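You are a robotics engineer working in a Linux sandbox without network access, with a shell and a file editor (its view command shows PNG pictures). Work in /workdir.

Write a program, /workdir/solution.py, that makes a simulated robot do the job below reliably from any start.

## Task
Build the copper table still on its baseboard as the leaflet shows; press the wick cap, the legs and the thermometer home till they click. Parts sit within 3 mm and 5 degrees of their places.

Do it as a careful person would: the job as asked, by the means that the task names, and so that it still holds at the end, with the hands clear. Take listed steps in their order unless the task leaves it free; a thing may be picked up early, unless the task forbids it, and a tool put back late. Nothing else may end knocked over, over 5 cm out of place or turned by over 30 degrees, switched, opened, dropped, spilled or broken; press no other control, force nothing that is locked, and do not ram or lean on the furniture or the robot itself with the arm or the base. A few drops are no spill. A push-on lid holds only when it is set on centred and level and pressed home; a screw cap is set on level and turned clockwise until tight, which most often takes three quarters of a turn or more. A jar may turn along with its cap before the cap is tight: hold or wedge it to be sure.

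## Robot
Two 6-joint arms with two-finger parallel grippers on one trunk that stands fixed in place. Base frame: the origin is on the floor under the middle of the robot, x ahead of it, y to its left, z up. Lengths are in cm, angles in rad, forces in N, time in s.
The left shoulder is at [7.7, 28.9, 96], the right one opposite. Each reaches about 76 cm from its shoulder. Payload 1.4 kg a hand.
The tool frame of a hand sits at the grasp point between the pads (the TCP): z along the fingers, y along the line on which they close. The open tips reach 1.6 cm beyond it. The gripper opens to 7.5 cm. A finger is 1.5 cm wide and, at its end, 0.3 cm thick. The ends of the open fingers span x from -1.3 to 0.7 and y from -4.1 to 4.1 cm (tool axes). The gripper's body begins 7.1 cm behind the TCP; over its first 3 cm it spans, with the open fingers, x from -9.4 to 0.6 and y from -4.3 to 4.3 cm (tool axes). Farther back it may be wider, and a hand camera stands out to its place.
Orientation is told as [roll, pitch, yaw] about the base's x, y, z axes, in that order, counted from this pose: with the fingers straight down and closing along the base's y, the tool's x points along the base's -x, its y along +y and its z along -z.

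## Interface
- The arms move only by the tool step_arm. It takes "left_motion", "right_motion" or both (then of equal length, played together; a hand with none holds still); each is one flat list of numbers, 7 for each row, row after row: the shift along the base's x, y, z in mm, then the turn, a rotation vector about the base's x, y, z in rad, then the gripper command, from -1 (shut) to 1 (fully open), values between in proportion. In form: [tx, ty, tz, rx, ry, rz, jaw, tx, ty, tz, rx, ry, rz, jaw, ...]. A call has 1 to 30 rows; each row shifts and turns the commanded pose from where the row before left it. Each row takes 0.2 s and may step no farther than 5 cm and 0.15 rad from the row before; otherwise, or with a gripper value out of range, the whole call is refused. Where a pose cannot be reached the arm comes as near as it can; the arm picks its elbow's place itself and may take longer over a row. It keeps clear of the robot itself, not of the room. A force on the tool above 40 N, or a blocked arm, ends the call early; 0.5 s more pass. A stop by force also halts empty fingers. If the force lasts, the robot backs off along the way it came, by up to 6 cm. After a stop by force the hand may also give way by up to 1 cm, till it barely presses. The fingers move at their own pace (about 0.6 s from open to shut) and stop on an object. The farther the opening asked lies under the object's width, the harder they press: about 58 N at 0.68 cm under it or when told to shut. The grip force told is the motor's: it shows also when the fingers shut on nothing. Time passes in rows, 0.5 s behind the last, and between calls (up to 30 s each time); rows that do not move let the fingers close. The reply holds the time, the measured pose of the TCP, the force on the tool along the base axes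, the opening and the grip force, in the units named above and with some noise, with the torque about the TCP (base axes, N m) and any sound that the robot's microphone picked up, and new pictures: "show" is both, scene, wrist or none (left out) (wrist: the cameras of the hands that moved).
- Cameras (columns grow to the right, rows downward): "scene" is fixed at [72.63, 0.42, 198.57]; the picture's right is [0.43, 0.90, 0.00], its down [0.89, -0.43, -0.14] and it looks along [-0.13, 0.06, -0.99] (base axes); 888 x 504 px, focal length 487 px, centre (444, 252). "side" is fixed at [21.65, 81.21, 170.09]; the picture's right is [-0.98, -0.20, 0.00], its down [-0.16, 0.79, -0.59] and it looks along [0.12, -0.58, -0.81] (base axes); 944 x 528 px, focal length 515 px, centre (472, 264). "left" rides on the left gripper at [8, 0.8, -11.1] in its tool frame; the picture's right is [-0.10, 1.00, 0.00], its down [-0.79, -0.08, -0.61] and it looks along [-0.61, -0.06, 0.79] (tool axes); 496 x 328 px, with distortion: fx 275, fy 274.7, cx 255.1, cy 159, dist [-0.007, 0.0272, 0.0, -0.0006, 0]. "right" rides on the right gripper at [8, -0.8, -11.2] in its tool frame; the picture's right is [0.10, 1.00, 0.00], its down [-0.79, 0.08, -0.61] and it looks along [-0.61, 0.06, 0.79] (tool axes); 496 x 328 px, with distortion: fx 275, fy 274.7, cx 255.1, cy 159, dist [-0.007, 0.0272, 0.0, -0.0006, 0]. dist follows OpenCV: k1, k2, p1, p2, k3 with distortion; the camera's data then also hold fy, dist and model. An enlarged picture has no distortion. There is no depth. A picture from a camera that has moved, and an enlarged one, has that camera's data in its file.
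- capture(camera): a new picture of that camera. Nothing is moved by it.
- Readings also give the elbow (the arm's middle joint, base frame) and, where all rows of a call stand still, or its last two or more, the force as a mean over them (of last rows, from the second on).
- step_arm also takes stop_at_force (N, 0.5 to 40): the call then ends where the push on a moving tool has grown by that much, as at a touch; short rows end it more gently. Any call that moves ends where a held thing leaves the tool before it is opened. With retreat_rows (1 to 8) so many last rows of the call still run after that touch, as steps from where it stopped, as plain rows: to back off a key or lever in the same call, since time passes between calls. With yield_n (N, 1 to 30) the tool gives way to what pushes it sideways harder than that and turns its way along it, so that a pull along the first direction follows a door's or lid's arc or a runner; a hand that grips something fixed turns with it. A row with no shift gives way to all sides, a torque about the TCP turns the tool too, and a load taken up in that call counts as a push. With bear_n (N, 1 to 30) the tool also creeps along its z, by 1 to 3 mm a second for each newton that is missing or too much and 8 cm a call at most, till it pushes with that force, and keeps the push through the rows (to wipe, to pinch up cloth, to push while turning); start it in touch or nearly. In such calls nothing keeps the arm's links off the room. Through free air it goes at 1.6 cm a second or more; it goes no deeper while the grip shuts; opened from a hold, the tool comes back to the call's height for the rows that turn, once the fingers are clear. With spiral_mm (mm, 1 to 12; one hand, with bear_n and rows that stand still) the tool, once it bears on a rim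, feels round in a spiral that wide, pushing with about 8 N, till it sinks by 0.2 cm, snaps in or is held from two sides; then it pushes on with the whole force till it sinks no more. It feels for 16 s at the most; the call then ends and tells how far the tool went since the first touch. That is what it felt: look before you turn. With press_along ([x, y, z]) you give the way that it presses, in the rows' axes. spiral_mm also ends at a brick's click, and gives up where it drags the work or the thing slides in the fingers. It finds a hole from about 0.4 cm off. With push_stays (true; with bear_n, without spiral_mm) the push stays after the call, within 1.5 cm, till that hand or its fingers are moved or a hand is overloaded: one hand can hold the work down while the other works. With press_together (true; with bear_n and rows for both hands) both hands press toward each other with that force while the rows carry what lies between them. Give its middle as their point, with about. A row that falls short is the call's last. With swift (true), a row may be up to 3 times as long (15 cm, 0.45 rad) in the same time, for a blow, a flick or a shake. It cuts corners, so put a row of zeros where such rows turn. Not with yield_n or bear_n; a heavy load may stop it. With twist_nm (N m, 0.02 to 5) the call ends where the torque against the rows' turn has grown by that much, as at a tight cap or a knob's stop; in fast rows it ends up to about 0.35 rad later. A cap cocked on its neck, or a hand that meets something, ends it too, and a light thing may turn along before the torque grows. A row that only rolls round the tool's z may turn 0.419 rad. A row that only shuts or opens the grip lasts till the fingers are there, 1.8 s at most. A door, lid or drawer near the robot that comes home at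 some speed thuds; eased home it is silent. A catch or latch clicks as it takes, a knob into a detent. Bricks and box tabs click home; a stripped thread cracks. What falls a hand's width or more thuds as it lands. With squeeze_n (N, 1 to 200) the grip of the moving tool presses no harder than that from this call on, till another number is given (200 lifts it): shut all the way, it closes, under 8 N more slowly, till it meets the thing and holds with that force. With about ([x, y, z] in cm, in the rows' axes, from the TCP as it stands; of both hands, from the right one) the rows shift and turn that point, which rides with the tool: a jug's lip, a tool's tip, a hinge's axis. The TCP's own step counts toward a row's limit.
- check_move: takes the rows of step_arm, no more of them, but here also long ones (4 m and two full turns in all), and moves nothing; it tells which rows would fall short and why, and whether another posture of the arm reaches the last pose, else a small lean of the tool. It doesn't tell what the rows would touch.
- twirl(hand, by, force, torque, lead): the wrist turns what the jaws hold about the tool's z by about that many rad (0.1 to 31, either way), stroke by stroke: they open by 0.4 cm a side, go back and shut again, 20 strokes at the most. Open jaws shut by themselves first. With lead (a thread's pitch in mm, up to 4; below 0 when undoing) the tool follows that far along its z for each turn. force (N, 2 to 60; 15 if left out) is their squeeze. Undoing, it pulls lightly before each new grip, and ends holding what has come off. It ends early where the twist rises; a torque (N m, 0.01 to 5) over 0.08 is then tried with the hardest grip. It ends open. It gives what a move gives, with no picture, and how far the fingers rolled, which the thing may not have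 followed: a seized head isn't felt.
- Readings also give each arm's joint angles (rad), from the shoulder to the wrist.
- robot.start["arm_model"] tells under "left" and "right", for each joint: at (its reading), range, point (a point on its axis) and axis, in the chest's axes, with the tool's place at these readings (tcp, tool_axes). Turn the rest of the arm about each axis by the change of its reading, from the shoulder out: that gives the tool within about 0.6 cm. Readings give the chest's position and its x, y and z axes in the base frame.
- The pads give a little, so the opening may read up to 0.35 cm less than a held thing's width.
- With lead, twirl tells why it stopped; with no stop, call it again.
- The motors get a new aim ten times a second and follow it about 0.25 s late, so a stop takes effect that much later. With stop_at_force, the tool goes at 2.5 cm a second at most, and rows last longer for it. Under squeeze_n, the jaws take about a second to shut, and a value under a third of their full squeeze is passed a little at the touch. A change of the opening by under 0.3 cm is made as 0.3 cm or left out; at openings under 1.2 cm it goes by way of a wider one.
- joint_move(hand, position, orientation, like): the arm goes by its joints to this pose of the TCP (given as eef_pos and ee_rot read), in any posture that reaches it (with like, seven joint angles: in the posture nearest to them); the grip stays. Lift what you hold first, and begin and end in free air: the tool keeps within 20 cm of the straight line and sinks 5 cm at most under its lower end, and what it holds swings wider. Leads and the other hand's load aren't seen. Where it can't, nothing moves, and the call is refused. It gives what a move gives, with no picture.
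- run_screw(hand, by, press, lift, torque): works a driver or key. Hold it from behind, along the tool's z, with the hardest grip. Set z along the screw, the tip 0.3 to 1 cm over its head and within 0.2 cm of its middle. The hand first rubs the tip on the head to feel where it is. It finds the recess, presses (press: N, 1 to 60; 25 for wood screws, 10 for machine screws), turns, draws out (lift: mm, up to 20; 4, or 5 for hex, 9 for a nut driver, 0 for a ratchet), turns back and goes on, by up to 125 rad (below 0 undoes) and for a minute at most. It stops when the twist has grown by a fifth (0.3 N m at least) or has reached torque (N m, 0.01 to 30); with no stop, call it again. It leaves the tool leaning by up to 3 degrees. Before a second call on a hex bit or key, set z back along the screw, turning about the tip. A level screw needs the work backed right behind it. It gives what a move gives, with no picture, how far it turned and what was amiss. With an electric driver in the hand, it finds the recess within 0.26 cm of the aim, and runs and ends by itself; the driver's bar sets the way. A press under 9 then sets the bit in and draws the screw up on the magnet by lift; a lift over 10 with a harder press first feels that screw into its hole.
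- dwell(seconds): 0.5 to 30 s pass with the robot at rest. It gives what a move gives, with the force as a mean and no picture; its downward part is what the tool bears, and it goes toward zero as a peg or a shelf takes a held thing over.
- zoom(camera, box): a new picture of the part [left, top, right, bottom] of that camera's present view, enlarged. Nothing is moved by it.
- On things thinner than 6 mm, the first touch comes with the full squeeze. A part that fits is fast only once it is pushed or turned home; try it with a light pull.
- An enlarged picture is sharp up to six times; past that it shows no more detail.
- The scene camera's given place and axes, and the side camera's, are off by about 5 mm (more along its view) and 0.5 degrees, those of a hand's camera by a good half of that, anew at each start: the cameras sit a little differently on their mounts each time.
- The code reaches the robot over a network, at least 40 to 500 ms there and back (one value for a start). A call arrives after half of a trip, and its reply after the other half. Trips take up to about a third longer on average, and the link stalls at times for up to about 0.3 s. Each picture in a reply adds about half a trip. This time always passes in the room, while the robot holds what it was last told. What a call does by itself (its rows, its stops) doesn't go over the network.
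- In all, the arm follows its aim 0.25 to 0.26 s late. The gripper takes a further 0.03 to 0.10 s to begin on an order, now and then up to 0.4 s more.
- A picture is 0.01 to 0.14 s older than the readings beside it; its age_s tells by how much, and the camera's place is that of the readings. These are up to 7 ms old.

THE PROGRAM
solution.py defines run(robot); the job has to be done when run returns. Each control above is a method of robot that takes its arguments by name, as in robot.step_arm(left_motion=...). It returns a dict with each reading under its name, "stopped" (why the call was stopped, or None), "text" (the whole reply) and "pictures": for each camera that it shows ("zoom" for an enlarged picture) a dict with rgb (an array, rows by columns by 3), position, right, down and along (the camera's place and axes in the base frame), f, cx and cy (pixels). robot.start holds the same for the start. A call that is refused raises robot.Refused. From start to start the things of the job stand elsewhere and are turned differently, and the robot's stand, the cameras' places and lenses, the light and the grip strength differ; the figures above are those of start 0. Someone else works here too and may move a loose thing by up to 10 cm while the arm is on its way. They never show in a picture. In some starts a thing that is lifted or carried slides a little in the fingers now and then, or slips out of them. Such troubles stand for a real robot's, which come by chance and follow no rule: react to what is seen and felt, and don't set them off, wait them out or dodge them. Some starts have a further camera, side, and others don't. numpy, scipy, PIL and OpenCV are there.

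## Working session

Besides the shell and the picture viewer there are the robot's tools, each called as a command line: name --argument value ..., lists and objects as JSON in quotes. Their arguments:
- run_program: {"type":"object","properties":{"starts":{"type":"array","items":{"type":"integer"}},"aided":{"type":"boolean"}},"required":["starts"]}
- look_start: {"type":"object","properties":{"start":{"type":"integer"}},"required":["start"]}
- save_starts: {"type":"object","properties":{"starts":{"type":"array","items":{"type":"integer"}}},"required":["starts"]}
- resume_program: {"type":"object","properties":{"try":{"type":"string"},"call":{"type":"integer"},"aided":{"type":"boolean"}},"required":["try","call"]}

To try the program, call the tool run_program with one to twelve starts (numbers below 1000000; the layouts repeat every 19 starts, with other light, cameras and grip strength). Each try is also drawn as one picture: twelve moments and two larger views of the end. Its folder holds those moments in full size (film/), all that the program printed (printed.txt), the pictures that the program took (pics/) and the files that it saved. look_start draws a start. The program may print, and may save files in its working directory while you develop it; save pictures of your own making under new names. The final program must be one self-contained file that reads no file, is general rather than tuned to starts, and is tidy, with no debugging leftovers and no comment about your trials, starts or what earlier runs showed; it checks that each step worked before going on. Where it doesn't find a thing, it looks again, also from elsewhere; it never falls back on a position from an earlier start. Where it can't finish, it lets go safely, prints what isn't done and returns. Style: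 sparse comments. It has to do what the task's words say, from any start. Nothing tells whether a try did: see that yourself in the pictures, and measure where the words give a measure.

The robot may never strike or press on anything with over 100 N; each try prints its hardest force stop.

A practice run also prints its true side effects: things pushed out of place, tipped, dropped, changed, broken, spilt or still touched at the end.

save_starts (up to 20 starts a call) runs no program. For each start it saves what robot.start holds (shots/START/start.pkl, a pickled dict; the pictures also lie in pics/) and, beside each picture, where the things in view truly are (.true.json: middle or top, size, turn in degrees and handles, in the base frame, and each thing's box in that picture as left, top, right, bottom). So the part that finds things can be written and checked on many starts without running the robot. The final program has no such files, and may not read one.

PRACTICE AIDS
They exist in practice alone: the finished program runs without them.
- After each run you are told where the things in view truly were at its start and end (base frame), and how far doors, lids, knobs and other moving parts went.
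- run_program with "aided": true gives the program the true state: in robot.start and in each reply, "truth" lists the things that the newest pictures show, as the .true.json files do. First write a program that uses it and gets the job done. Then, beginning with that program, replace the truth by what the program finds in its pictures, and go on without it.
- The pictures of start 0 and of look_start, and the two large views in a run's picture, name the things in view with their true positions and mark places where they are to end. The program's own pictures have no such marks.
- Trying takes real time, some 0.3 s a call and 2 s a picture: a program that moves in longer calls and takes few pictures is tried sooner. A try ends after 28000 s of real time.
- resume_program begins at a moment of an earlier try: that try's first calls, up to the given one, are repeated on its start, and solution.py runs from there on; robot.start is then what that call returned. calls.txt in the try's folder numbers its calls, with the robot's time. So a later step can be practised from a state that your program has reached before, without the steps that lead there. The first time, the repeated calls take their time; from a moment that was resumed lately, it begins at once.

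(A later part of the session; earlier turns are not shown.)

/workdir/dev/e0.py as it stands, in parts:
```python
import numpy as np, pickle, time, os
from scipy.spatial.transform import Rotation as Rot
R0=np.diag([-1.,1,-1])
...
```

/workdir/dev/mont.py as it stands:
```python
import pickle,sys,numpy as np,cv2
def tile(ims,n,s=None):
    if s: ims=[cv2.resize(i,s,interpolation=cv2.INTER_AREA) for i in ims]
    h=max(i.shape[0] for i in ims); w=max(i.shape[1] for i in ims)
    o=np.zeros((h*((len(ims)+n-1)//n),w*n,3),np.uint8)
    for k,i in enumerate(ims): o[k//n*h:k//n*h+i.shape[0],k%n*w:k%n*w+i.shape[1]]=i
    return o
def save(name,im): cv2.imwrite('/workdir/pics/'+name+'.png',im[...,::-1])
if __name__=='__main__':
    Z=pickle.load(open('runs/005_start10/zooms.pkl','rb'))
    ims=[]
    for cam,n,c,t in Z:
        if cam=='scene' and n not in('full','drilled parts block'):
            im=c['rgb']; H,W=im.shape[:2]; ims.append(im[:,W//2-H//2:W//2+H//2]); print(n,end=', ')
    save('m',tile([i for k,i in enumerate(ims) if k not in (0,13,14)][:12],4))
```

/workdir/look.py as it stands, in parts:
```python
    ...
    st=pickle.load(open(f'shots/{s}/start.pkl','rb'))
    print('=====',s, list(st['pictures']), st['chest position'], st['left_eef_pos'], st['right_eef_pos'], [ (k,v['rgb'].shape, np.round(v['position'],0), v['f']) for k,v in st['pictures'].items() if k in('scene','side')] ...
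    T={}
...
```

View /workdir/pics/m.png

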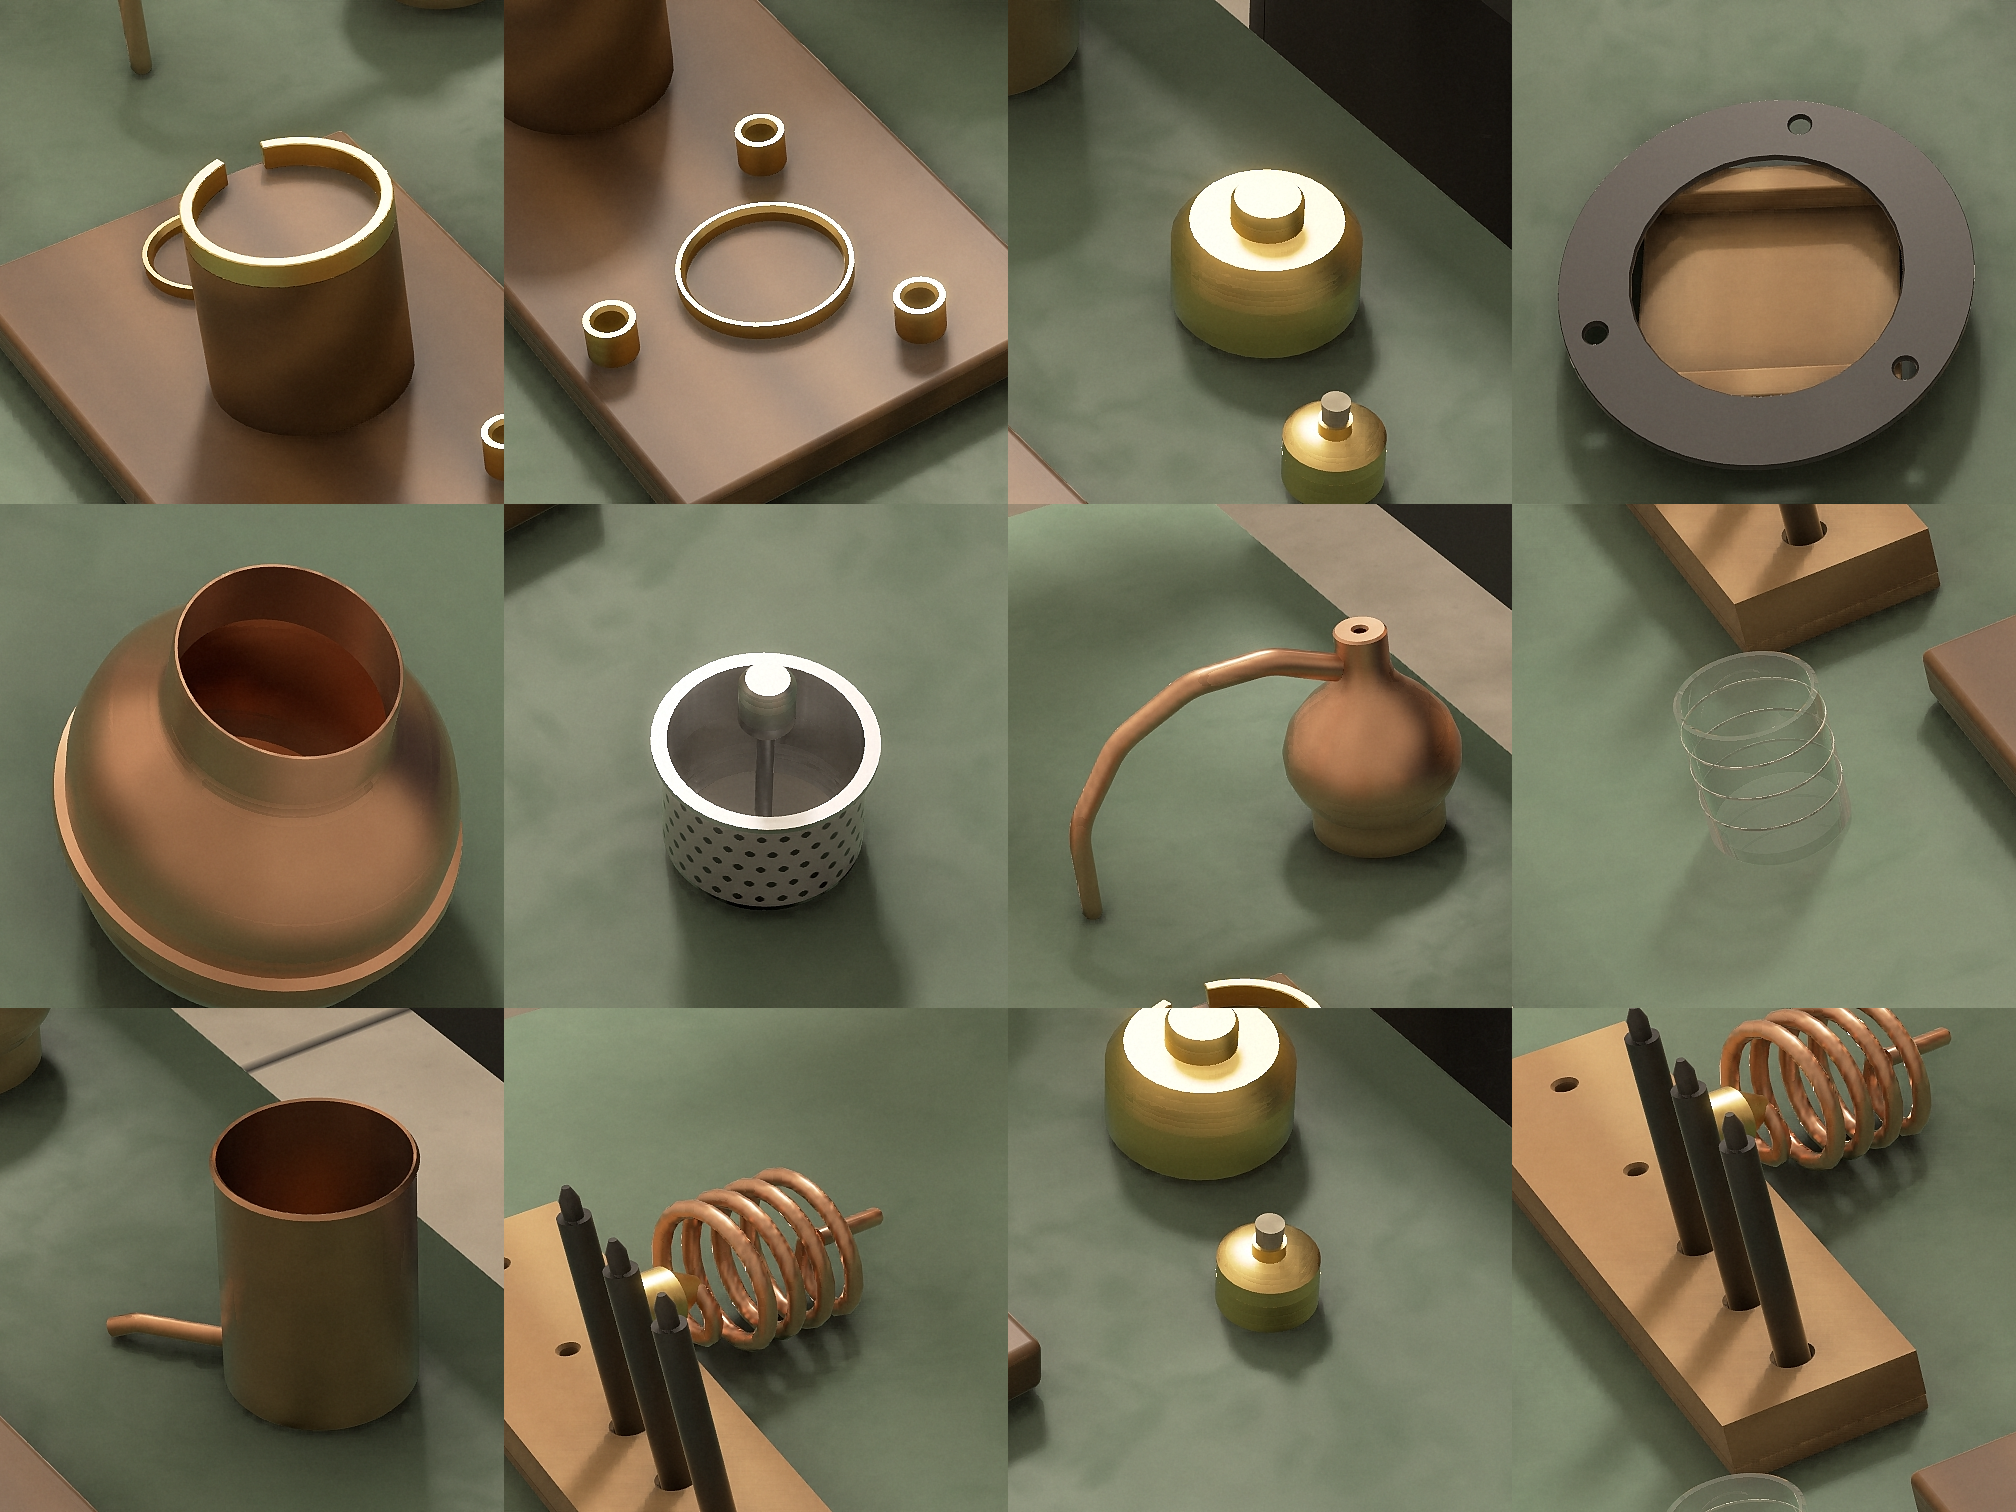

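```bash
mkdir -p /workdir/src; cd /workdir; cat > src/a_math.py <<'EOF'
import itertools

import cv2
import numpy as np
from scipy.spatial.transform import Rotation

cv2.setNumThreads(1)
DEG = np.pi / 180
EX, EY, EZ = np.eye(3)
norm = np.linalg.norm


# ---------------------------------------------------------------- rigid motions (cm, rad)

def unit(v):
    v = np.asarray(v, float)
    return v / (norm(v, axis=-1, keepdims=True) + 1e-12)


def rot(v):
    return Rotation.from_rotvec(v).as_matrix()


def rotvec(R):
    return Rotation.from_matrix(R).as_rotvec()


def pose(p=(0, 0, 0), R=np.eye(3)):
    p, R = np.asarray(p, float), np.asarray(R, float)
    T = np.zeros(np.broadcast_shapes(p.shape[:-1], R.shape[:-2]) + (4, 4))
    T[..., :3, :3], T[..., :3, 3], T[..., 3, 3] = R, p, 1
    return T


def spin(angle):
    return pose(R=rot(np.multiply.outer(angle, EZ)))


def inv(T):
    R = np.swapaxes(T[..., :3, :3], -1, -2)
    return pose(-(R @ T[..., :3, 3:])[..., 0], R)


def apply(T, P):
    return np.asarray(P) @ np.swapaxes(T[..., :3, :3], -1, -2) + (T[:3, 3] if T.ndim == 2 else T[..., None, :3, 3])


def shifted(T, d):
    return pose(T[..., :3, 3] + d, T[..., :3, :3])


def nudged(T, d):
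    return pose(T[:3, 3] + d[:3], rot(d[3:]) @ T[:3, :3])


def gap(A, B):
    """The shift and turn that take pose A to pose B."""
    return np.concatenate([B[..., :3, 3] - A[..., :3, 3],
                           rotvec(B[..., :3, :3] @ np.swapaxes(A[..., :3, :3], -1, -2))], -1)


def swing(a, b):
    """The shortest turn from direction a to direction b."""
    c = np.cross(a, b)
    return unit(c) * np.arctan2(norm(c), a @ b)


def wrap(a, period=2 * np.pi):
    return (a + period / 2) % period - period / 2


def heading(v):
    return np.arctan2(v[..., 1], v[..., 0])

EOF
cat > src/b_shapes.py <<'EOF'

# ---------------------------------------------------------------- solids: their outlines and what they hide

class Lathe:
    """A turned solid. Its (r, z) profile runs anticlockwise; `skip` lists corners that show no edge."""

    def __init__(self, profile, at=(0, 0), skip=(), lines=(), clear=False, notch=0.0):
        self.rz, self.at = np.array(profile, float), np.array([*at, 0.0])
        self.skip, self.lines, self.clear, self.notch = skip, lines, clear, notch
        self.d = np.roll(self.rz, -1, 0) - self.rz
        self.n = unit(self.d[:, ::-1] * [1, -1])

    def edges(self, eye, step):
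        eye = eye - self.at
        rho, side = np.hypot(*eye[:2]), heading(eye)
        P, D = [], []

        def circle(r, z, keep):
            k = max(10, int(6.3 * r / step))
            a = (np.arange(k) + 0.5) * 2 * np.pi / k
            a = a[keep(rho * np.cos(a - side) - r, eye[2] - z) & (np.abs(wrap(a)) >= self.notch)]
            P.append(np.c_[r * np.cos(a), r * np.sin(a), np.full(len(a), z)])
            D.append(np.c_[-np.sin(a), np.cos(a), 0 * a])

        for i, ((r, z), d, n) in enumerate(zip(self.rz, self.d, self.n)):
            m = self.n[i - 1]
            if r > 0 and i not in self.skip:
                join = np.logical_or if n @ m < 0.75 else np.logical_xor
                circle(r, z, lambda u, w: join(n[0] * u + n[1] * w > 0, m[0] * u + m[1] * w > 0) | self.clear)
            if n[0] > 1e-3 and r + d[0] / 2 > 0:
                c = (r - n[1] * (eye[2] - z) / n[0]) / (rho + 1e-9)
                k = int(norm(d) / step + 0.6)
                if abs(c) < 1 and k:
                    s = self.rz[i] + np.outer((np.arange(k) + 0.5) / k, d)
                    for a in (side + np.arccos(c), side - np.arccos(c)):
                        frame = np.array([[np.cos(a), np.sin(a), 0], EZ])
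                        P.append(s @ frame)
                        D.append(np.tile(unit(d) @ frame, (k, 1)))
        for r, z in self.lines:
            circle(r, z, lambda u, w: (u > 0) | self.clear)
        return np.concatenate(P) + self.at, np.concatenate(D)

    def hides(self, P, eye):
        if self.clear:
            return np.zeros(len(P), bool)
        V, P = unit(eye - P), P - self.at
        (r, z), (dr, dz) = self.rz.T, self.d.T
        dz = np.where(np.abs(dz) < 1e-3, 1e-3, dz)
        u, w = r + (P[:, 2:] - z) * dr / dz, V[:, 2:] * dr / dz
        a = (V[:, :2] ** 2).sum(1)[:, None] - w * w
        b = (V[:, :2] * P[:, :2]).sum(1)[:, None] - u * w
        disc = b * b - a * ((P[:, :2] ** 2).sum(1)[:, None] - u * u)
        hit = False
        for sign in (-1, 1):
            t = (sign * np.sqrt(np.abs(disc)) - b) / (a + 1e-12)
            s = (P[:, 2:] + t * V[:, 2:] - z) / dz
            hit = hit | (disc > 1e-9) & (t > 0.04) & (s >= 0) & (s <= 1) & (r + dr / 2 > 0)
        return hit.any(1)

    def surface(self, step):
        out = []
        for p, d, n in zip(self.rz, self.d, self.n):
            k = int(norm(d) / step) + 1
            for r, z in p + np.outer((np.arange(k) + 0.5) / k, d):
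                a = np.linspace(0, 2 * np.pi, int(6.3 * r / step) + 3, endpoint=False) + z
                if r > 0:
                    out.append(np.c_[r * np.cos(a), r * np.sin(a), 0 * a + z])
        return np.concatenate(out) + self.at


class Tube:
    def __init__(self, path, radius):
        self.p, self.r = np.array(path, float)[:-1], radius
        self.d = np.diff(path, axis=0)

    def axis(self, step):
        run = np.r_[0, np.cumsum(norm(self.d, axis=1))]
        s = np.arange(step / 2, run[-1], step)
        i = np.searchsorted(run, s) - 1
        D = unit(self.d[i])
        return self.p[i] + D * (s - run[i])[:, None], D

    def edges(self, eye, step):
        P, D = self.axis(step)
        side = np.cross(D, unit(eye - P))
        ok = norm(side, axis=1) > 0.45
        P, D, side = P[ok], D[ok], unit(side[ok]) * self.r
        return np.r_[P + side, P - side], np.r_[D, D]

    def hides(self, P, eye):
        V = unit(eye - P)
        vd, dd = V @ self.d.T, (self.d ** 2).sum(1)
        vw = V @ self.p.T - (V * P).sum(1)[:, None]
        dw = (self.p * self.d).sum(1) - P @ self.d.T
        s = np.clip((vd * vw - dw) / (dd - vd * vd + 1e-9), 0, 1)
        t = vw + s * vd
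        ww = (self.p ** 2).sum(1) - 2 * P @ self.p.T + (P ** 2).sum(1)[:, None]
        return ((ww + 2 * s * dw + s * s * dd - t * t < (0.93 * self.r) ** 2) & (t > 0)).any(1)

    def surface(self, step):
        P = self.axis(step)[0]
        return np.concatenate([P + self.r * v for v in (EX, -EX, EY, -EY, EZ, -EZ)])


class Hull:
    """A convex solid; only the listed pairs of corners count as edges."""

    def __init__(self, corners, pairs=()):
        self.v, self.pairs = np.array(corners, float), pairs
        self.planes = np.unique(ConvexHull(self.v).equations.round(5), axis=0)

    def along(self, pairs, step):
        P, D = [np.zeros((0, 3))], [np.zeros((0, 3))]
        for i, j in pairs:
            d = self.v[j] - self.v[i]
            k = int(norm(d) / step) + 1
            P.append(self.v[i] + np.outer((np.arange(k) + 0.5) / k, d))
            D.append(np.tile(unit(d), (k, 1)))
        return np.concatenate(P), np.concatenate(D)

    def edges(self, eye, step):
        return self.along(self.pairs, step)

    def hides(self, P, eye):
        rate = (eye - P) @ self.planes[:, :3].T
        t = -(P @ self.planes[:, :3].T + self.planes[:, 3] + 0.01) / np.where(np.abs(rate) < 1e-9, 1e-9, rate)
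        return np.where(rate < 0, t, 0).max(1) < np.where(rate >= 0, t, 1).min(1)

    def surface(self, step):
        P = self.along(itertools.combinations(range(len(self.v)), 2), step)[0]
        return P[np.unique((P / step).round(), axis=0, return_index=True)[1]]


def box(lo, hi, edged=True):
    pairs = [(i, i + b) for i in range(8) for b in (1, 2, 4) if not i & b]
    return Hull(list(itertools.product(*zip(lo, hi))), pairs if edged else ())


def hoop(inner, outer, low, high, at=(0, 0), **more):
    return Lathe([(inner, low), (outer, low), (outer, high), (inner, high)], at, **more)


class Shape:
    def __init__(self, *solids):
        self.solids = solids
        self.points = np.concatenate([s.surface(0.7) for s in solids])
        self.centre = (self.points.min(0) + self.points.max(0)) / 2
        self.radius = norm(self.points - self.centre, axis=1).max() + 0.3

    def hides(self, T, P, eye):
        P, eye = apply(inv(T), P), apply(inv(T), eye)
        near = norm(np.cross(self.centre - P, unit(eye - P)), axis=1) < self.radius
        out = np.zeros(len(P), bool)
        if near.any():
            out[near] = np.any([s.hides(P[near], eye) for s in self.solids], 0)
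        return out

    def edges(self, T, eye, step):
        P, D = map(np.concatenate, zip(*(s.edges(apply(inv(T), eye), step) for s in self.solids)))
        P, D = apply(T, P), D @ T[:3, :3].T
        seen = ~self.hides(T, P, eye)
        return P[seen], D[seen]

EOF
sed -i 's/^from scipy.spatial.transform import Rotation/from scipy.spatial import ConvexHull, cKDTree\nfrom scipy.spatial.transform import Rotation/' src/a_math.py
cat > src/d_view.py <<'EOF'

# ---------------------------------------------------------------- pictures

def camera_pose(pic):
    u, _, v = np.linalg.svd(np.c_[pic["right"], pic["down"], pic["along"]])
    return pose(pic["position"], u @ v)


class View:
    """An undistorted picture; T is the camera's pose."""

    def __init__(self, pic, T=None):
        self.T = camera_pose(pic) if T is None else T
        self.rgb, self.f = np.ascontiguousarray(pic["rgb"]), float(pic["f"])
        self.c = np.array([pic["cx"], pic["cy"]]) - 0.5
        self.size = np.array(self.rgb.shape[1::-1])
        if pic.get("dist") is not None:
            K = np.array([[self.f, 0, self.c[0]], [0, self.f, self.c[1]], [0, 0, 1]])
            lens = K * [[1, 1, 1], [1, pic.get("fy", self.f) / self.f, 1], [1, 1, 1]]
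            maps = cv2.initUndistortRectifyMap(lens, np.array(pic["dist"], float), None, K, tuple(self.size), cv2.CV_32F)
            self.rgb = cv2.remap(self.rgb, *maps, cv2.INTER_CUBIC, borderMode=cv2.BORDER_REPLICATE)
        self._slopes = None

    @property
    def eye(self):
        return self.T[:3, 3]

    @property
    def slopes(self):
        if self._slopes is None:
            lab = cv2.cvtColor(self.rgb.astype(np.float32) / 255, cv2.COLOR_RGB2Lab)
            light = 45 * np.log(lab[..., 0] + 25)
            img = np.dstack([cv2.GaussianBlur(light, (0, 0), 0.7), 1.5 * cv2.GaussianBlur(lab[..., 1:], (0, 0), 1.1)])
            slopes = [cv2.Sobel(img, cv2.CV_32F, 1 - k, k, scale=0.125) for k in (0, 1)]
            grain = max(0.12, float(np.median(norm(slopes[0][::5, ::5], axis=2))))
            self._slopes = [s / grain for s in slopes]
        return self._slopes

    def project(self, P):
        Q = apply(inv(self.T), P)
        return self.c + self.f * Q[..., :2] / np.maximum(Q[..., 2:], 0.5)

    def rays(self, uv):
        q = (np.asarray(uv, float) - self.c) / self.f
        return np.concatenate([q, np.ones_like(q[..., :1])], -1) @ self.T[:3, :3].T

    def on_plane(self, uv, z):
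        d = self.rays(uv)
        return self.eye + d * ((z - self.eye[2]) / np.minimum(d[..., 2:], -0.02))

    def holds(self, uv, margin=3):
        return ((uv > margin) & (uv < self.size - 1 - margin)).all(-1)

    def outline(self, shape, T, others=(), spacing=5):
        """Visible edge points of a shape, their pixels and their normals in the picture."""
        step = spacing * norm(apply(T, shape.centre) - self.eye) / self.f
        P, D = shape.edges(T, self.eye, step)
        uv = self.project(P)
        keep = self.holds(uv)
        for other, To in others:
            keep[keep] = ~other.hides(To, P[keep], self.eye)
        P, D, uv = P[keep], D[keep], uv[keep]
        return P, uv, unit(self.project(P + 0.01 * D) - uv)[:, ::-1] * [1, -1]

    def edges_near(self, uv, n, reach, most=4):
        """Offsets along the normals at which the picture has an edge, and how clear each is (0 to 1)."""
        s, t = np.arange(-reach - 1, reach + 2.0), n[:, ::-1] * [1, -1]
        at = uv[:, None, None] + s[:, None, None] * n[:, None, None] + np.array([[-2], [0], [2]]) * t[:, None, None]
        grid = at.reshape(len(uv), -1, 2).astype(np.float32)
        gx, gy = (cv2.remap(g, grid, None, cv2.INTER_LINEAR).reshape(*at.shape[:3], 3).mean(2) for g in self.slopes)
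        across = norm(gx * n[:, None, :1] + gy * n[:, None, 1:], axis=2)
        along = norm(gx * t[:, None, :1] + gy * t[:, None, 1:], axis=2)
        a, b, c = across[:, :-2], across[:, 1:-1], across[:, 2:]
        strength = np.where((b > a) & (b >= c), np.maximum(b - 1.5 * along[:, 1:-1] - 0.7, 0), 0)
        offset = s[1:-1] + np.clip(0.5 * (a - c) / np.minimum(a - 2 * b + c, -1e-6), -0.5, 0.5)
        best = np.argsort(-strength, axis=1)[:, :most]
        strength = np.take_along_axis(strength, best, 1)
        return np.take_along_axis(offset, best, 1), strength / (strength + 3)

    def pull(self, P, n, about):
        """Pixels along n that the points move for a shift and for a turn about a point."""
        Q = apply(inv(self.T), P)
        g = self.f / Q[:, 2:] * np.c_[n, -(n * Q[:, :2]).sum(1) / Q[:, 2]] @ self.T[:3, :3].T
        return np.c_[g, np.cross(P - about, g)]

EOF
cat > dev/lib.py <<'EOF'
import glob,sys,pickle,json,time
for _f in sorted(glob.glob('/workdir/src/*.py')): exec(compile(open(_f).read(),_f,'exec'))
sys.path.insert(0,'/workdir/dev')
from mont import tile,save
np.set_printoptions(precision=2,suppress=True,linewidth=170)
def draw(view,items,col=(0,255,255),img=None,k=1,others=(),spacing=5):
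    img=cv2.resize(view.rgb,None,fx=k,fy=k,interpolation=cv2.INTER_CUBIC) if img is None else img
    for i,(sh,T) in enumerate(items):
        P,uv,n=view.outline(sh,T,[o for j,o in enumerate(items) if j!=i]+list(others),spacing=spacing)
        for p in uv: cv2.circle(img,tuple((((p+.5)*k-.5)*16).round().astype(int)),10,col,-1,cv2.LINE_AA,4)
    return img
EOF
cat > dev/side.py <<'EOF'
# rectify zooms onto the vertical plane through a part's axis, with a cm grid
exec(open('/workdir/dev/lib.py').read())
def plane(view,o,u,v,w,h,px=50):
    X,Y=np.meshgrid(np.arange(-w*px,w*px)/px,np.arange(h[1]*px,h[0]*px,-1)/px)
    uv=view.project(o+X[...,None]*u+Y[...,None]*v).astype(np.float32)
    im=cv2.remap(view.rgb,uv,None,cv2.INTER_CUBIC)
    for x in range(-int(w),int(w)+1):
        for y in range(int(h[0]),int(h[1])+1):
            cv2.circle(im,(int((x+w)*px),int((h[1]-y)*px)),3 if x%5==0 and y%5==0 else 1,(0,255,255),-1)
    return im
if __name__=='__main__':
    Z=pickle.load(open('runs/005_start3/zooms.pkl','rb'))
    cam,n,c,t=[z for z in Z if z[1]=='still baseboard'][0]
    v=View(c); a=t['yaw']*DEG; u=np.array([np.cos(a),np.sin(a),0]); o=np.array(t['centre']); o[2]=75.8
    save('m',plane(v,o,u,np.cross(EZ,u),18,(-9,9),px=40))
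EOF
python3 dev/side.py
```

```text
(no output)
```

View /workdir/pics/m.png

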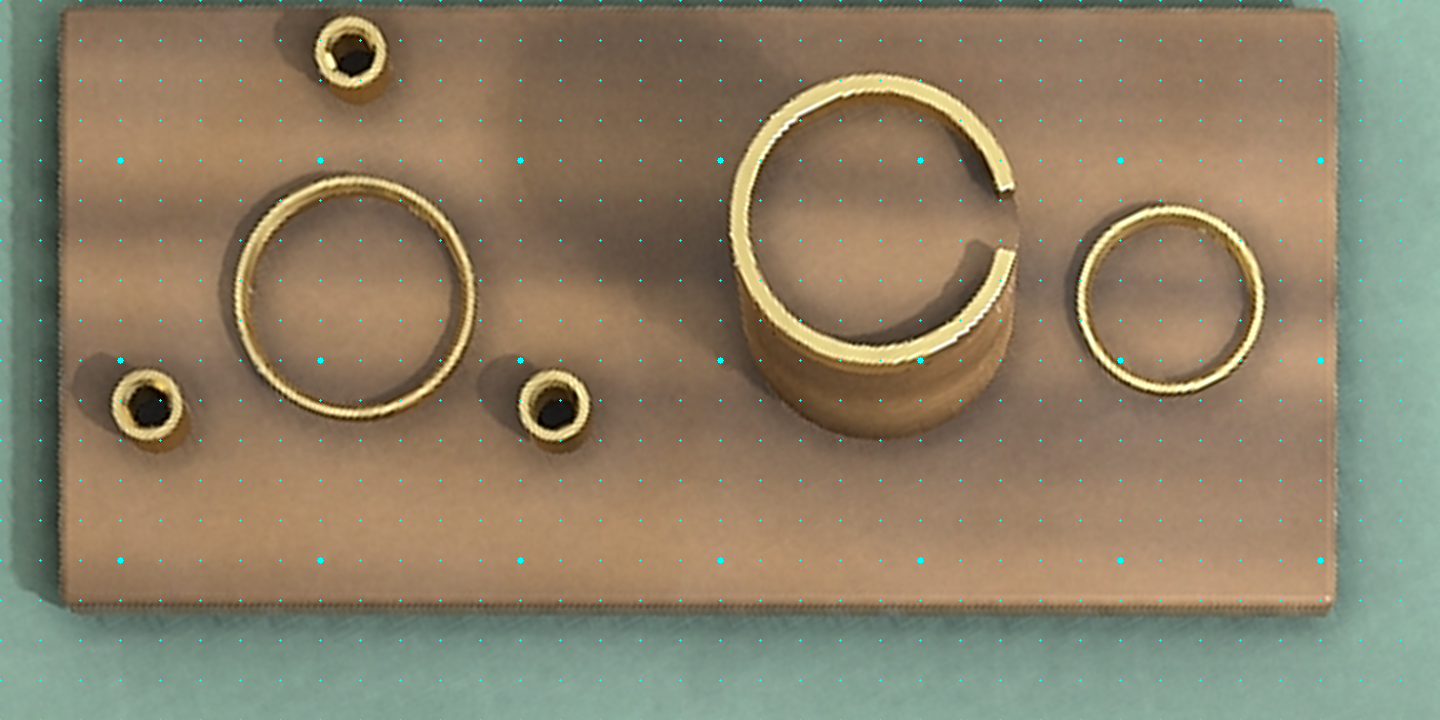

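```bash
cd /workdir; cat > src/e_kin.py <<'EOF'

# ---------------------------------------------------------------- the arms' geometry

HANDS = ("left", "right")
DOWN = np.diag([-1.0, 1, -1])
ROOT = {"left": np.array([6.0, 30, 96]), "right": np.array([6.0, -30, 96])}
UPPER, FORE, CRANK, WRIST, SHOULDER = 26.4, 25.224, 0.2402, 7.4, 2.0
TIP = np.array([4.4, 0, 16.61])
LOW = np.array([-2.5, -1.53, 0.04, -1.535, -1.535, -2.059])
HIGH = np.array([2.5, 2.05, 3.05, 1.535, 1.535, 2.059])


def tool(yaw, lean=0.0, roll=0.0):
    """Tool axes: the camera looks toward `yaw`, and the fingers lean forward from straight down."""
    yaw, lean, roll = np.broadcast_arrays(yaw, lean, roll)
    return Rotation.from_euler("xyz", np.stack([roll, -lean, yaw], -1)).as_matrix() @ DOWN


def chain(hand, q):
    """The tool's pose, and a point on each joint's axis with that axis."""
    h, a, b, c, t, r = np.moveaxis(np.asarray(q, float), -1, 0)[..., None]
    out, side = np.cos(h) * EX + np.sin(h) * EY, np.cos(h) * EY - np.sin(h) * EX
    ray = lambda angle: out * np.sin(angle) + EZ * np.cos(angle)
    shoulder = ROOT[hand] + SHOULDER * out
    elbow = shoulder + UPPER * ray(a)
    wrist = elbow + FORE * ray(a + b - CRANK)
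    d, up = ray(a + b + c), ray(a + b + c - np.pi / 2)
    centre = wrist + WRIST * d
    z, y = d * np.cos(t) + side * np.sin(t), side * np.cos(t) - d * np.sin(t)
    x = y * np.sin(r) - up * np.cos(r)
    R = np.stack([x, np.cross(z, x), z], -1)
    points = np.stack([ROOT[hand] + 0 * out, shoulder, elbow, wrist, centre, centre], -2)
    return pose(centre + R @ TIP, R), points, np.stack([EZ + 0 * out, side, side, side, up, z], -2)


def forward(hand, q):
    return chain(hand, q)[0]


def inverse(hand, T):
    """Joint angles for tool poses, and how far (rad) they stay from the limits; below 0 is out of reach."""
    x, z = T[..., :3, 0], T[..., :3, 2]
    dot = lambda u, v: (u * v).sum(-1)
    C = T[..., :3, 3] - T[..., :3, :3] @ TIP - ROOT[hand]
    h = heading(C)
    out, side = np.stack([np.cos(h), np.sin(h), 0 * h], -1), np.stack([-np.sin(h), np.cos(h), 0 * h], -1)
    t = np.arcsin(np.clip(dot(z, side), -1, 1))
    pitch = np.arctan2(dot(z, out), z[..., 2]) % (2 * np.pi)
    u, w = dot(C, out) - SHOULDER - WRIST * np.sin(pitch), C[..., 2] - WRIST * np.cos(pitch)
    span = np.hypot(u, w)
    bend = np.arccos(np.clip((span ** 2 - UPPER ** 2 - FORE ** 2) / (2 * UPPER * FORE), -1, 1))
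    a = np.arctan2(u, w) - np.arctan2(FORE * np.sin(bend), UPPER + FORE * np.cos(bend))
    up = EZ * np.sin(pitch)[..., None] - out * np.cos(pitch)[..., None]
    r = np.arctan2(dot(x, np.cross(up, z)), -dot(x, up))
    q = np.stack([h, a, bend + CRANK, pitch - a - bend - CRANK, t, r], -1)
    slack = np.minimum(np.minimum(q - LOW, HIGH - q).min(-1), (UPPER + FORE - 0.3 - span) / 12)
    return q, np.minimum(slack, (dot(C, out) - 8) / 20)


def read_pose(reply, hand):
    return pose(reply[hand + "_eef_pos"], Rotation.from_euler("xyz", reply[hand + "_ee_rot"]).as_matrix() @ DOWN)

EOF
cat > dev/t.py <<'EOF'
exec(open('/workdir/dev/lib.py').read())
np.set_printoptions(precision=3)
for s in (0,1,2,5,8):
    st=pickle.load(open(f'shots/{s}/start.pkl','rb'))
    for h in HANDS:
        m=st['arm_model'][h]; T=pose(np.array(m['tcp'])+[0,0,96],np.array(m['tool_axes']).T)
        q,sl=inverse(h,T); at=np.array(m['at'])[[0,1,3,4,5,6]]
        print(h,q,at,round(float(sl),2),abs(gap(forward(h,q),T)).max().round(4), gap(read_pose(st,h),T))
        if s<2: print((inv(read_pose(st,h))@camera_pose(st['pictures'][h])).round(4)[:3].tolist())
# reach map
for lean in (0,15,30,45,70,90):
    print('lean',lean)
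    for z in (76,85,92,102,108):
        r=np.arange(8,80.); T=pose(np.c_[6+r,30+0*r,z+0*r],tool(0,lean*DEG)); ok=inverse('left',T)[1]>0.03
        print('  z',z,(r[ok].min(),r[ok].max()) if ok.any() else None,end='')
    print()
EOF
python3 dev/t.py | sed 's/np.float64//g'
```

```text
left [-0.581  0.342  1.465  1.337  0.006 -0.579] [0.581 0.342 1.465 1.338 1.577 0.579] 0.2 0.0004 [ 0.03  -0.01   0.    -0.     0.001  0.   ]
[[-0.098, -0.7874, -0.6086, 7.9893], [0.9952, -0.0769, -0.0608, 0.8216], [0.001, -0.6117, 0.7911, -11.0805]]
right [-0.601  0.086  1.786  1.264 -0.009 -0.596] [-0.601  0.086  1.785  1.264  1.579 -0.596] 0.27 0.001 [-0.02 -0.01 -0.01 -0.   -0.    0.  ]
[[0.0971, -0.7867, -0.6096, 7.9866], [0.9953, 0.0774, 0.0586, -0.8209], [0.0011, -0.6124, 0.7905, -11.0923]]
left [-0.472  0.169  1.455  1.515 -0.007 -0.47 ] [0.472 0.169 1.454 1.516 1.564 0.47 ] 0.02 0.0004 [-0.01   0.     0.02  -0.     0.001  0.   ]
[[-0.0975, -0.7883, -0.6075, 8.0218], [0.9952, -0.0758, -0.0614, 0.8359], [0.0024, -0.6106, 0.7919, -11.1561]]
right [-0.472  0.104  1.769  1.273 -0.008 -0.468] [-0.472  0.104  1.768  1.274  1.579 -0.468] 0.26 0.0007 [ 0.     0.     0.01  -0.     0.001 -0.001]
[[0.096, -0.7886, -0.6074, 7.9859], [0.9954, 0.0772, 0.057, -0.7994], [0.002, -0.6101, 0.7923, -11.1305]]
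left [-0.563  0.306  1.512  1.321  0.005 -0.56 ] [0.563 0.306 1.511 1.322 1.575 0.56 ] 0.21 0.0002 [ 0.02  0.   -0.02  0.    0.    0.  ]
right [0.534 0.254 1.578 1.304 0.01  0.53 ] [0.534 0.254 1.577 1.305 1.56  0.53 ] 0.23 0.0007 [ 0.     0.01   0.01  -0.     0.    -0.001]
left [-0.213  0.154  1.458  1.525  0.006 -0.212] [0.213 0.154 1.457 1.526 1.577 0.212] 0.01 0.0005 [ 0.01  -0.01  -0.02   0.    -0.    -0.001]
right [-0.453  0.099  1.611  1.426 -0.012 -0.451] [-0.453  0.099  1.611  1.427  1.583 -0.451] 0.11 0.0 [-0.02  -0.01   0.    -0.001  0.001  0.   ]
left [-0.216  0.301  1.517  1.318 -0.004 -0.215] [0.216 0.301 1.516 1.318 1.567 0.215] 0.22 0.0005 [ 0.01  -0.01   0.    -0.001 -0.001 -0.001]
right [-0.369  0.107  1.683  1.347 -0.009 -0.364] [-0.369  0.107  1.682  1.348  1.58  -0.365] 0.19 0.0005 [-0.02  -0.02  -0.01   0.001  0.001 -0.001]
lean 0
  z 76 ((8.0), (48.0))  z 85 ((8.0), (46.0))  z 92 ((8.0), (43.0))  z 102 ((17.0), (28.0))  z 108 None
lean 15
  z 76 ((13.0), (54.0))  z 85 ((9.0), (53.0))  z 92 ((9.0), (50.0))  z 102 ((10.0), (44.0))  z 108 ((21.0), (32.0))
lean 30
  z 76 ((20.0), (61.0))  z 85 ((14.0), (59.0))  z 92 ((14.0), (57.0))  z 102 ((14.0), (52.0))  z 108 ((14.0), (47.0))
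lean 45
  z 76 ((26.0), (66.0))  z 85 ((19.0), (66.0))  z 92 ((18.0), (64.0))  z 102 ((18.0), (59.0))  z 108 ((18.0), (55.0))
lean 70
  z 76 ((42.0), (73.0))  z 85 ((33.0), (74.0))  z 92 ((28.0), (73.0))  z 102 ((23.0), (70.0))  z 108 ((23.0), (67.0))
lean 90
  z 76 ((59.0), (74.0))  z 85 ((54.0), (76.0))  z 92 ((44.0), (76.0))  z 102 ((26.0), (75.0))  z 108 ((26.0), (74.0))
```

```bash
cd /workdir; cat > dev/e1.py <<'EOF'
exec(open('/workdir/dev/lib.py').read())
LOG=open('log.txt','w')
def log(*a): print(*a,file=LOG,flush=True)
class Arm:
    def __init__(s,robot,h):
        s.r=robot; s.h=h; s.last=robot.start; s.cmd=s.read; s.jaw=1
    @property
    def read(s): return read_pose(s.last,s.h)
    def rows(s,Ts,**k):
        rows=[]
        for T in Ts:
            d=gap(s.cmd,T); rows.append([*(d[:3]*10),*d[3:],s.jaw]); s.cmd=T
        for i in range(0,len(rows),30):
            kk=k if i+30>=len(rows) else {}
            s.last=s.r.step_arm(**{s.h+'_motion':[float(x) for q in rows[i:i+30] for x in q]},**kk)
        log(s.h,'t %.1f'%s.last['t'],'q',inverse(s.h,s.read)[0],'lag*1000',(inverse(s.h,s.cmd)[0]-inverse(s.h,s.read)[0])*1000,'F',s.last[s.h+'_contact_force'],s.last['stopped'] or '')
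        return s.last
    def go(s,T,v=3.5,w=.13,**k):
        d=gap(s.cmd,T); n=int(max(1,np.ceil(norm(d[:3])/v),np.ceil(norm(d[3:])/w)))
        return s.rows([nudged(s.cmd,d*(i+1)/n) for i in range(n)]+[T],**k)
    def joints(s,T,**k):
        a,b=inverse(s.h,s.cmd)[0],inverse(s.h,T)[0]
        for n in range(1,200):
            Ts=forward(s.h,np.linspace(a,b,n+1)); d=gap(Ts[:-1],Ts[1:])
            if norm(d[:,:3],axis=1).max()<4 and norm(d[:,3:],axis=1).max()<.14: break
        return s.rows(list(Ts[1:])+[T],**k)
def zoom_at(robot,cam,c,p,size):
    v=View(c); W,H=v.size; uv=v.project(np.array(p,float)); z=apply(inv(v.T),p)[2]
    h=min(max(size*v.f/z,H/6),H)/2; w=h*W/H
    u0=np.clip(uv[0]-w,0,W-2*w); v0=np.clip(uv[1]-h,0,H-2*h)
    return robot.zoom(camera=cam,box=[int(u0),int(v0),int(u0+2*w),int(v0+2*h)])['pictures']['zoom']
EOF
cat > solution.py <<'EOF'
exec(open('/workdir/dev/e1.py').read())
def run(robot):
    A={h:Arm(robot,h) for h in HANDS}
    park={'left':pose([14,50,99],tool(1.2)),'right':pose([12,-50,99],tool(-1.3))}
    for h in HANDS: A[h].joints(park[h])
    tr=robot.capture(camera='scene')['truth']
    b=[t for t in tr if t['name']=='still baseboard'][0]
    out=dict(truth=tr,scene=[],hand=[],fingers=[])
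    for cam in ('scene','side'):
        out['scene'].append(zoom_at(robot,cam,robot.start['pictures'][cam],b['centre'],32))
    rng=np.random.default_rng(1)
    for h in HANDS:
        a=A[h]; Ts=[]
        mount=inv(read_pose(robot.start,h))@camera_pose(robot.start['pictures'][h])
        while len(Ts)<16:
            c=np.array([*b['centre'][:2],76])+rng.normal(size=3)*[2,4,0]
            R=tool(heading(c-ROOT[h])+rng.uniform(-1.3,1.3),rng.uniform(-.3,.7),rng.uniform(-.4,.4))
            p=c-R@(mount[:3,3]+unit(mount[:3,2]-.25*mount[:3,1])*rng.uniform(26,40))
            T=pose(p,R)
            if inverse(h,T)[1]>.05 and 91<p[2] and p[0]<52 and (T@mount)[2,3]>94 and p[0]>27: Ts.append(T)
        for T in Ts+Ts[:2]:
            r=a.joints(T,show='wrist')
            out['hand'].append((h,a.cmd,a.read,r['pictures'][h],robot.zoom(camera=h,box=[100,10,400,208])['pictures']['zoom']))
        a.joints(pose([34,30 if h=='left' else -30,97],tool(0,.1)))
        for j in (1,.5,0,-.5,-1):
            a.jaw=j; r=a.rows([a.cmd]*3,show='wrist')
            out['fingers'].append((h,r[h+'_grip_width'],a.read,r['pictures'][h],robot.zoom(camera=h,box=[130,80,380,246])['pictures']['zoom']))
        a.jaw=1; a.rows([a.cmd]*3)
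        out[h]=[(a.read,zoom_at(robot,cam,robot.start['pictures'][cam],apply(a.read,[0,0,-8]),30)) for cam in('scene','side')]
        a.joints(park[h])
    pickle.dump(out,open('cal.pkl','wb'))
EOF
```

```text
(no output)
```

run_program --starts '[16,2,10]' --aided true

```text
start 16: the program ran to its end; ended at 167 s after 107 calls; force stops 0; side effects: none; picture: runs/006_start16/film.png
truly, at the start (base frame, cm): still baseboard middle [43.0, 10.0, 78.4], turned -90.0 degrees; spirit burner middle [26.7, 13.7, 75.8], turned -103.0 degrees; stand ring middle [54.0, 38.8, 75.9], turned -86.0 degrees; copper boiler middle [27.6, 30.7, 78.4], turned -80.0 degrees; herb sieve middle [60.4, 23.4, 76.8], turned -95.0 degrees; onion head middle [43.6, -22.0, 78.9], turned -86.0 degrees; receiving glass middle [22.9, -0.7, 76.3], turned 128.0 degrees; copper cooler middle [29.3, -15.0, 77.9], turned -26.0 degrees; copper coil middle [37.9, -30.6, 76.6], turned -41.0 degrees; wick cap middle [29.6, -3.2, 75.3], turned -180.0 degrees; stand leg middle [53.5, -14.3, 79.6], turned -92.0 degrees; stand leg middle [53.4, -17.7, 79.6], turned -92.0 degrees; stand leg middle [53.2, -21.2, 79.6], turned -92.0 degrees; dial thermometer middle [57.3, -5.9, 75.8], turned 125.0 degrees; ring rest middle [54.0, 38.8, 74.9], turned -106.0 degrees; drilled parts block middle [53.2, -23.5, 75.1], turned -92.0 degrees
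truly, at the end (base frame, cm): still baseboard middle [43.0, 10.0, 78.4], turned -90.0 degrees; spirit burner middle [26.7, 13.7, 75.8], turned -103.0 degrees; stand ring middle [54.0, 38.8, 75.9], turned -86.0 degrees; copper boiler middle [27.6, 30.7, 78.4], turned -80.0 degrees; herb sieve middle [60.4, 23.4, 76.8], turned -95.0 degrees; onion head middle [43.6, -22.0, 78.9], turned -86.0 degrees; receiving glass middle [22.9, -0.7, 76.3], turned 128.0 degrees; copper cooler middle [29.3, -15.0, 77.9], turned -26.0 degrees; copper coil middle [37.9, -30.6, 76.6], turned -41.0 degrees; wick cap middle [29.6, -3.2, 75.3], turned -180.0 degrees; stand leg middle [53.5, -14.3, 79.6], turned -92.0 degrees; stand leg middle [53.4, -17.7, 79.6], turned -92.0 degrees; stand leg middle [53.2, -21.2, 79.6], turned -92.0 degrees; dial thermometer middle [57.3, -5.9, 75.8], turned 125.0 degrees

start 2: the program ran to its end; ended at 161 s after 107 calls; force stops 0; side effects: none; picture: runs/006_start2/film.png
truly, at the start (base frame, cm): still baseboard middle [46.1, -4.2, 78.4], turned -99.0 degrees; spirit burner middle [31.1, 10.1, 75.8], turned -118.0 degrees; stand ring middle [51.4, 24.2, 75.9], turned -94.0 degrees; copper boiler middle [35.7, 29.8, 78.4], turned 61.0 degrees; herb sieve middle [33.3, 42.3, 76.8], turned -61.0 degrees; onion head middle [37.0, -31.6, 78.9], turned -93.0 degrees; receiving glass middle [23.5, 1.3, 76.3], turned 110.0 degrees; copper cooler middle [25.4, -34.6, 77.9], turned 128.0 degrees; copper coil middle [59.4, -44.2, 76.6], turned 139.0 degrees; wick cap middle [31.9, -3.6, 75.3], turned 37.0 degrees; stand leg middle [49.4, -26.0, 79.6], turned -90.0 degrees; stand leg middle [49.4, -29.5, 79.6], turned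 -90.0 degrees; stand leg middle [49.4, -33.0, 79.6], turned -90.0 degrees; dial thermometer middle [39.7, -54.5, 75.8], turned -89.0 degrees; ring rest middle [51.4, 24.2, 74.9], turned -114.0 degrees; drilled parts block middle [49.4, -35.2, 75.1], turned -90.0 degrees
truly, at the end (base frame, cm): still baseboard middle [46.1, -4.2, 78.4], turned -99.0 degrees; spirit burner middle [31.1, 10.1, 75.8], turned -118.0 degrees; stand ring middle [51.4, 24.2, 75.9], turned -94.0 degrees; copper boiler middle [35.7, 29.8, 78.4], turned 61.0 degrees; herb sieve middle [33.3, 42.3, 76.8], turned -61.0 degrees; onion head middle [37.0, -31.6, 78.9], turned -93.0 degrees; receiving glass middle [23.5, 1.3, 76.3], turned 110.0 degrees; copper cooler middle [25.4, -34.6, 77.9], turned 128.0 degrees; copper coil middle [59.4, -44.2, 76.6], turned 139.0 degrees; wick cap middle [31.9, -3.6, 75.3], turned 37.0 degrees; stand leg middle [49.4, -26.0, 79.6], turned -90.0 degrees; stand leg middle [49.4, -29.5, 79.6], turned -90.0 degrees; stand leg middle [49.4, -33.0, 79.6], turned -90.0 degrees; dial thermometer middle [39.7, -54.5, 75.8], turned -89.0 degrees

start 10: the program ran to its end; ended at 129 s after 107 calls; force stops 0; side effects: none; picture: runs/006_start10/film.png
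truly, at the start (base frame, cm): still baseboard middle [42.0, 9.9, 78.4], turned -89.0 degrees; spirit burner middle [24.9, 19.7, 75.8], turned -83.0 degrees; stand ring middle [54.3, 42.0, 75.9], turned -102.0 degrees; copper boiler middle [37.9, 56.6, 78.4], turned -165.0 degrees; herb sieve middle [37.6, 37.1, 76.8], turned 92.0 degrees; onion head middle [30.3, -15.8, 78.9], turned -3.0 degrees; receiving glass middle [55.3, -3.1, 76.3], turned 8.0 degrees; copper cooler middle [26.1, 4.1, 77.9], turned -51.0 degrees; copper coil middle [44.3, -25.0, 76.7], turned -75.0 degrees; wick cap middle [27.6, 26.3, 75.3], turned 157.0 degrees; stand leg middle [50.5, -12.5, 79.6], turned -88.0 degrees; stand leg middle [50.6, -16.0, 79.6], turned -88.0 degrees; stand leg middle [50.7, -19.5, 79.6], turned -88.0 degrees; dial thermometer middle [59.6, -20.3, 75.8], turned -96.0 degrees; drilled parts block middle [50.8, -21.7, 75.1], turned -88.0 degrees; ring rest middle [54.3, 42.0, 74.9], turned -122.0 degrees
truly, at the end (base frame, cm): still baseboard middle [42.0, 9.9, 78.4], turned -89.0 degrees; spirit burner middle [24.9, 19.7, 75.8], turned -83.0 degrees; stand ring middle [54.3, 42.0, 75.9], turned -102.0 degrees; copper boiler middle [37.9, 56.6, 78.4], turned -165.0 degrees; herb sieve middle [37.6, 37.1, 76.8], turned 92.0 degrees; onion head middle [30.3, -15.8, 78.9], turned -3.0 degrees; receiving glass middle [55.3, -3.1, 76.3], turned 8.0 degrees; copper cooler middle [26.1, 4.1, 77.9], turned -51.0 degrees; copper coil middle [44.3, -25.0, 76.7], turned -75.0 degrees; wick cap middle [27.6, 26.3, 75.3], turned 157.0 degrees; stand leg middle [50.5, -12.5, 79.6], turned -88.0 degrees; stand leg middle [50.6, -16.0, 79.6], turned -88.0 degrees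; stand leg middle [50.7, -19.5, 79.6], turned -88.0 degrees; dial thermometer middle [59.6, -20.3, 75.8], turned -96.0 degrees
```

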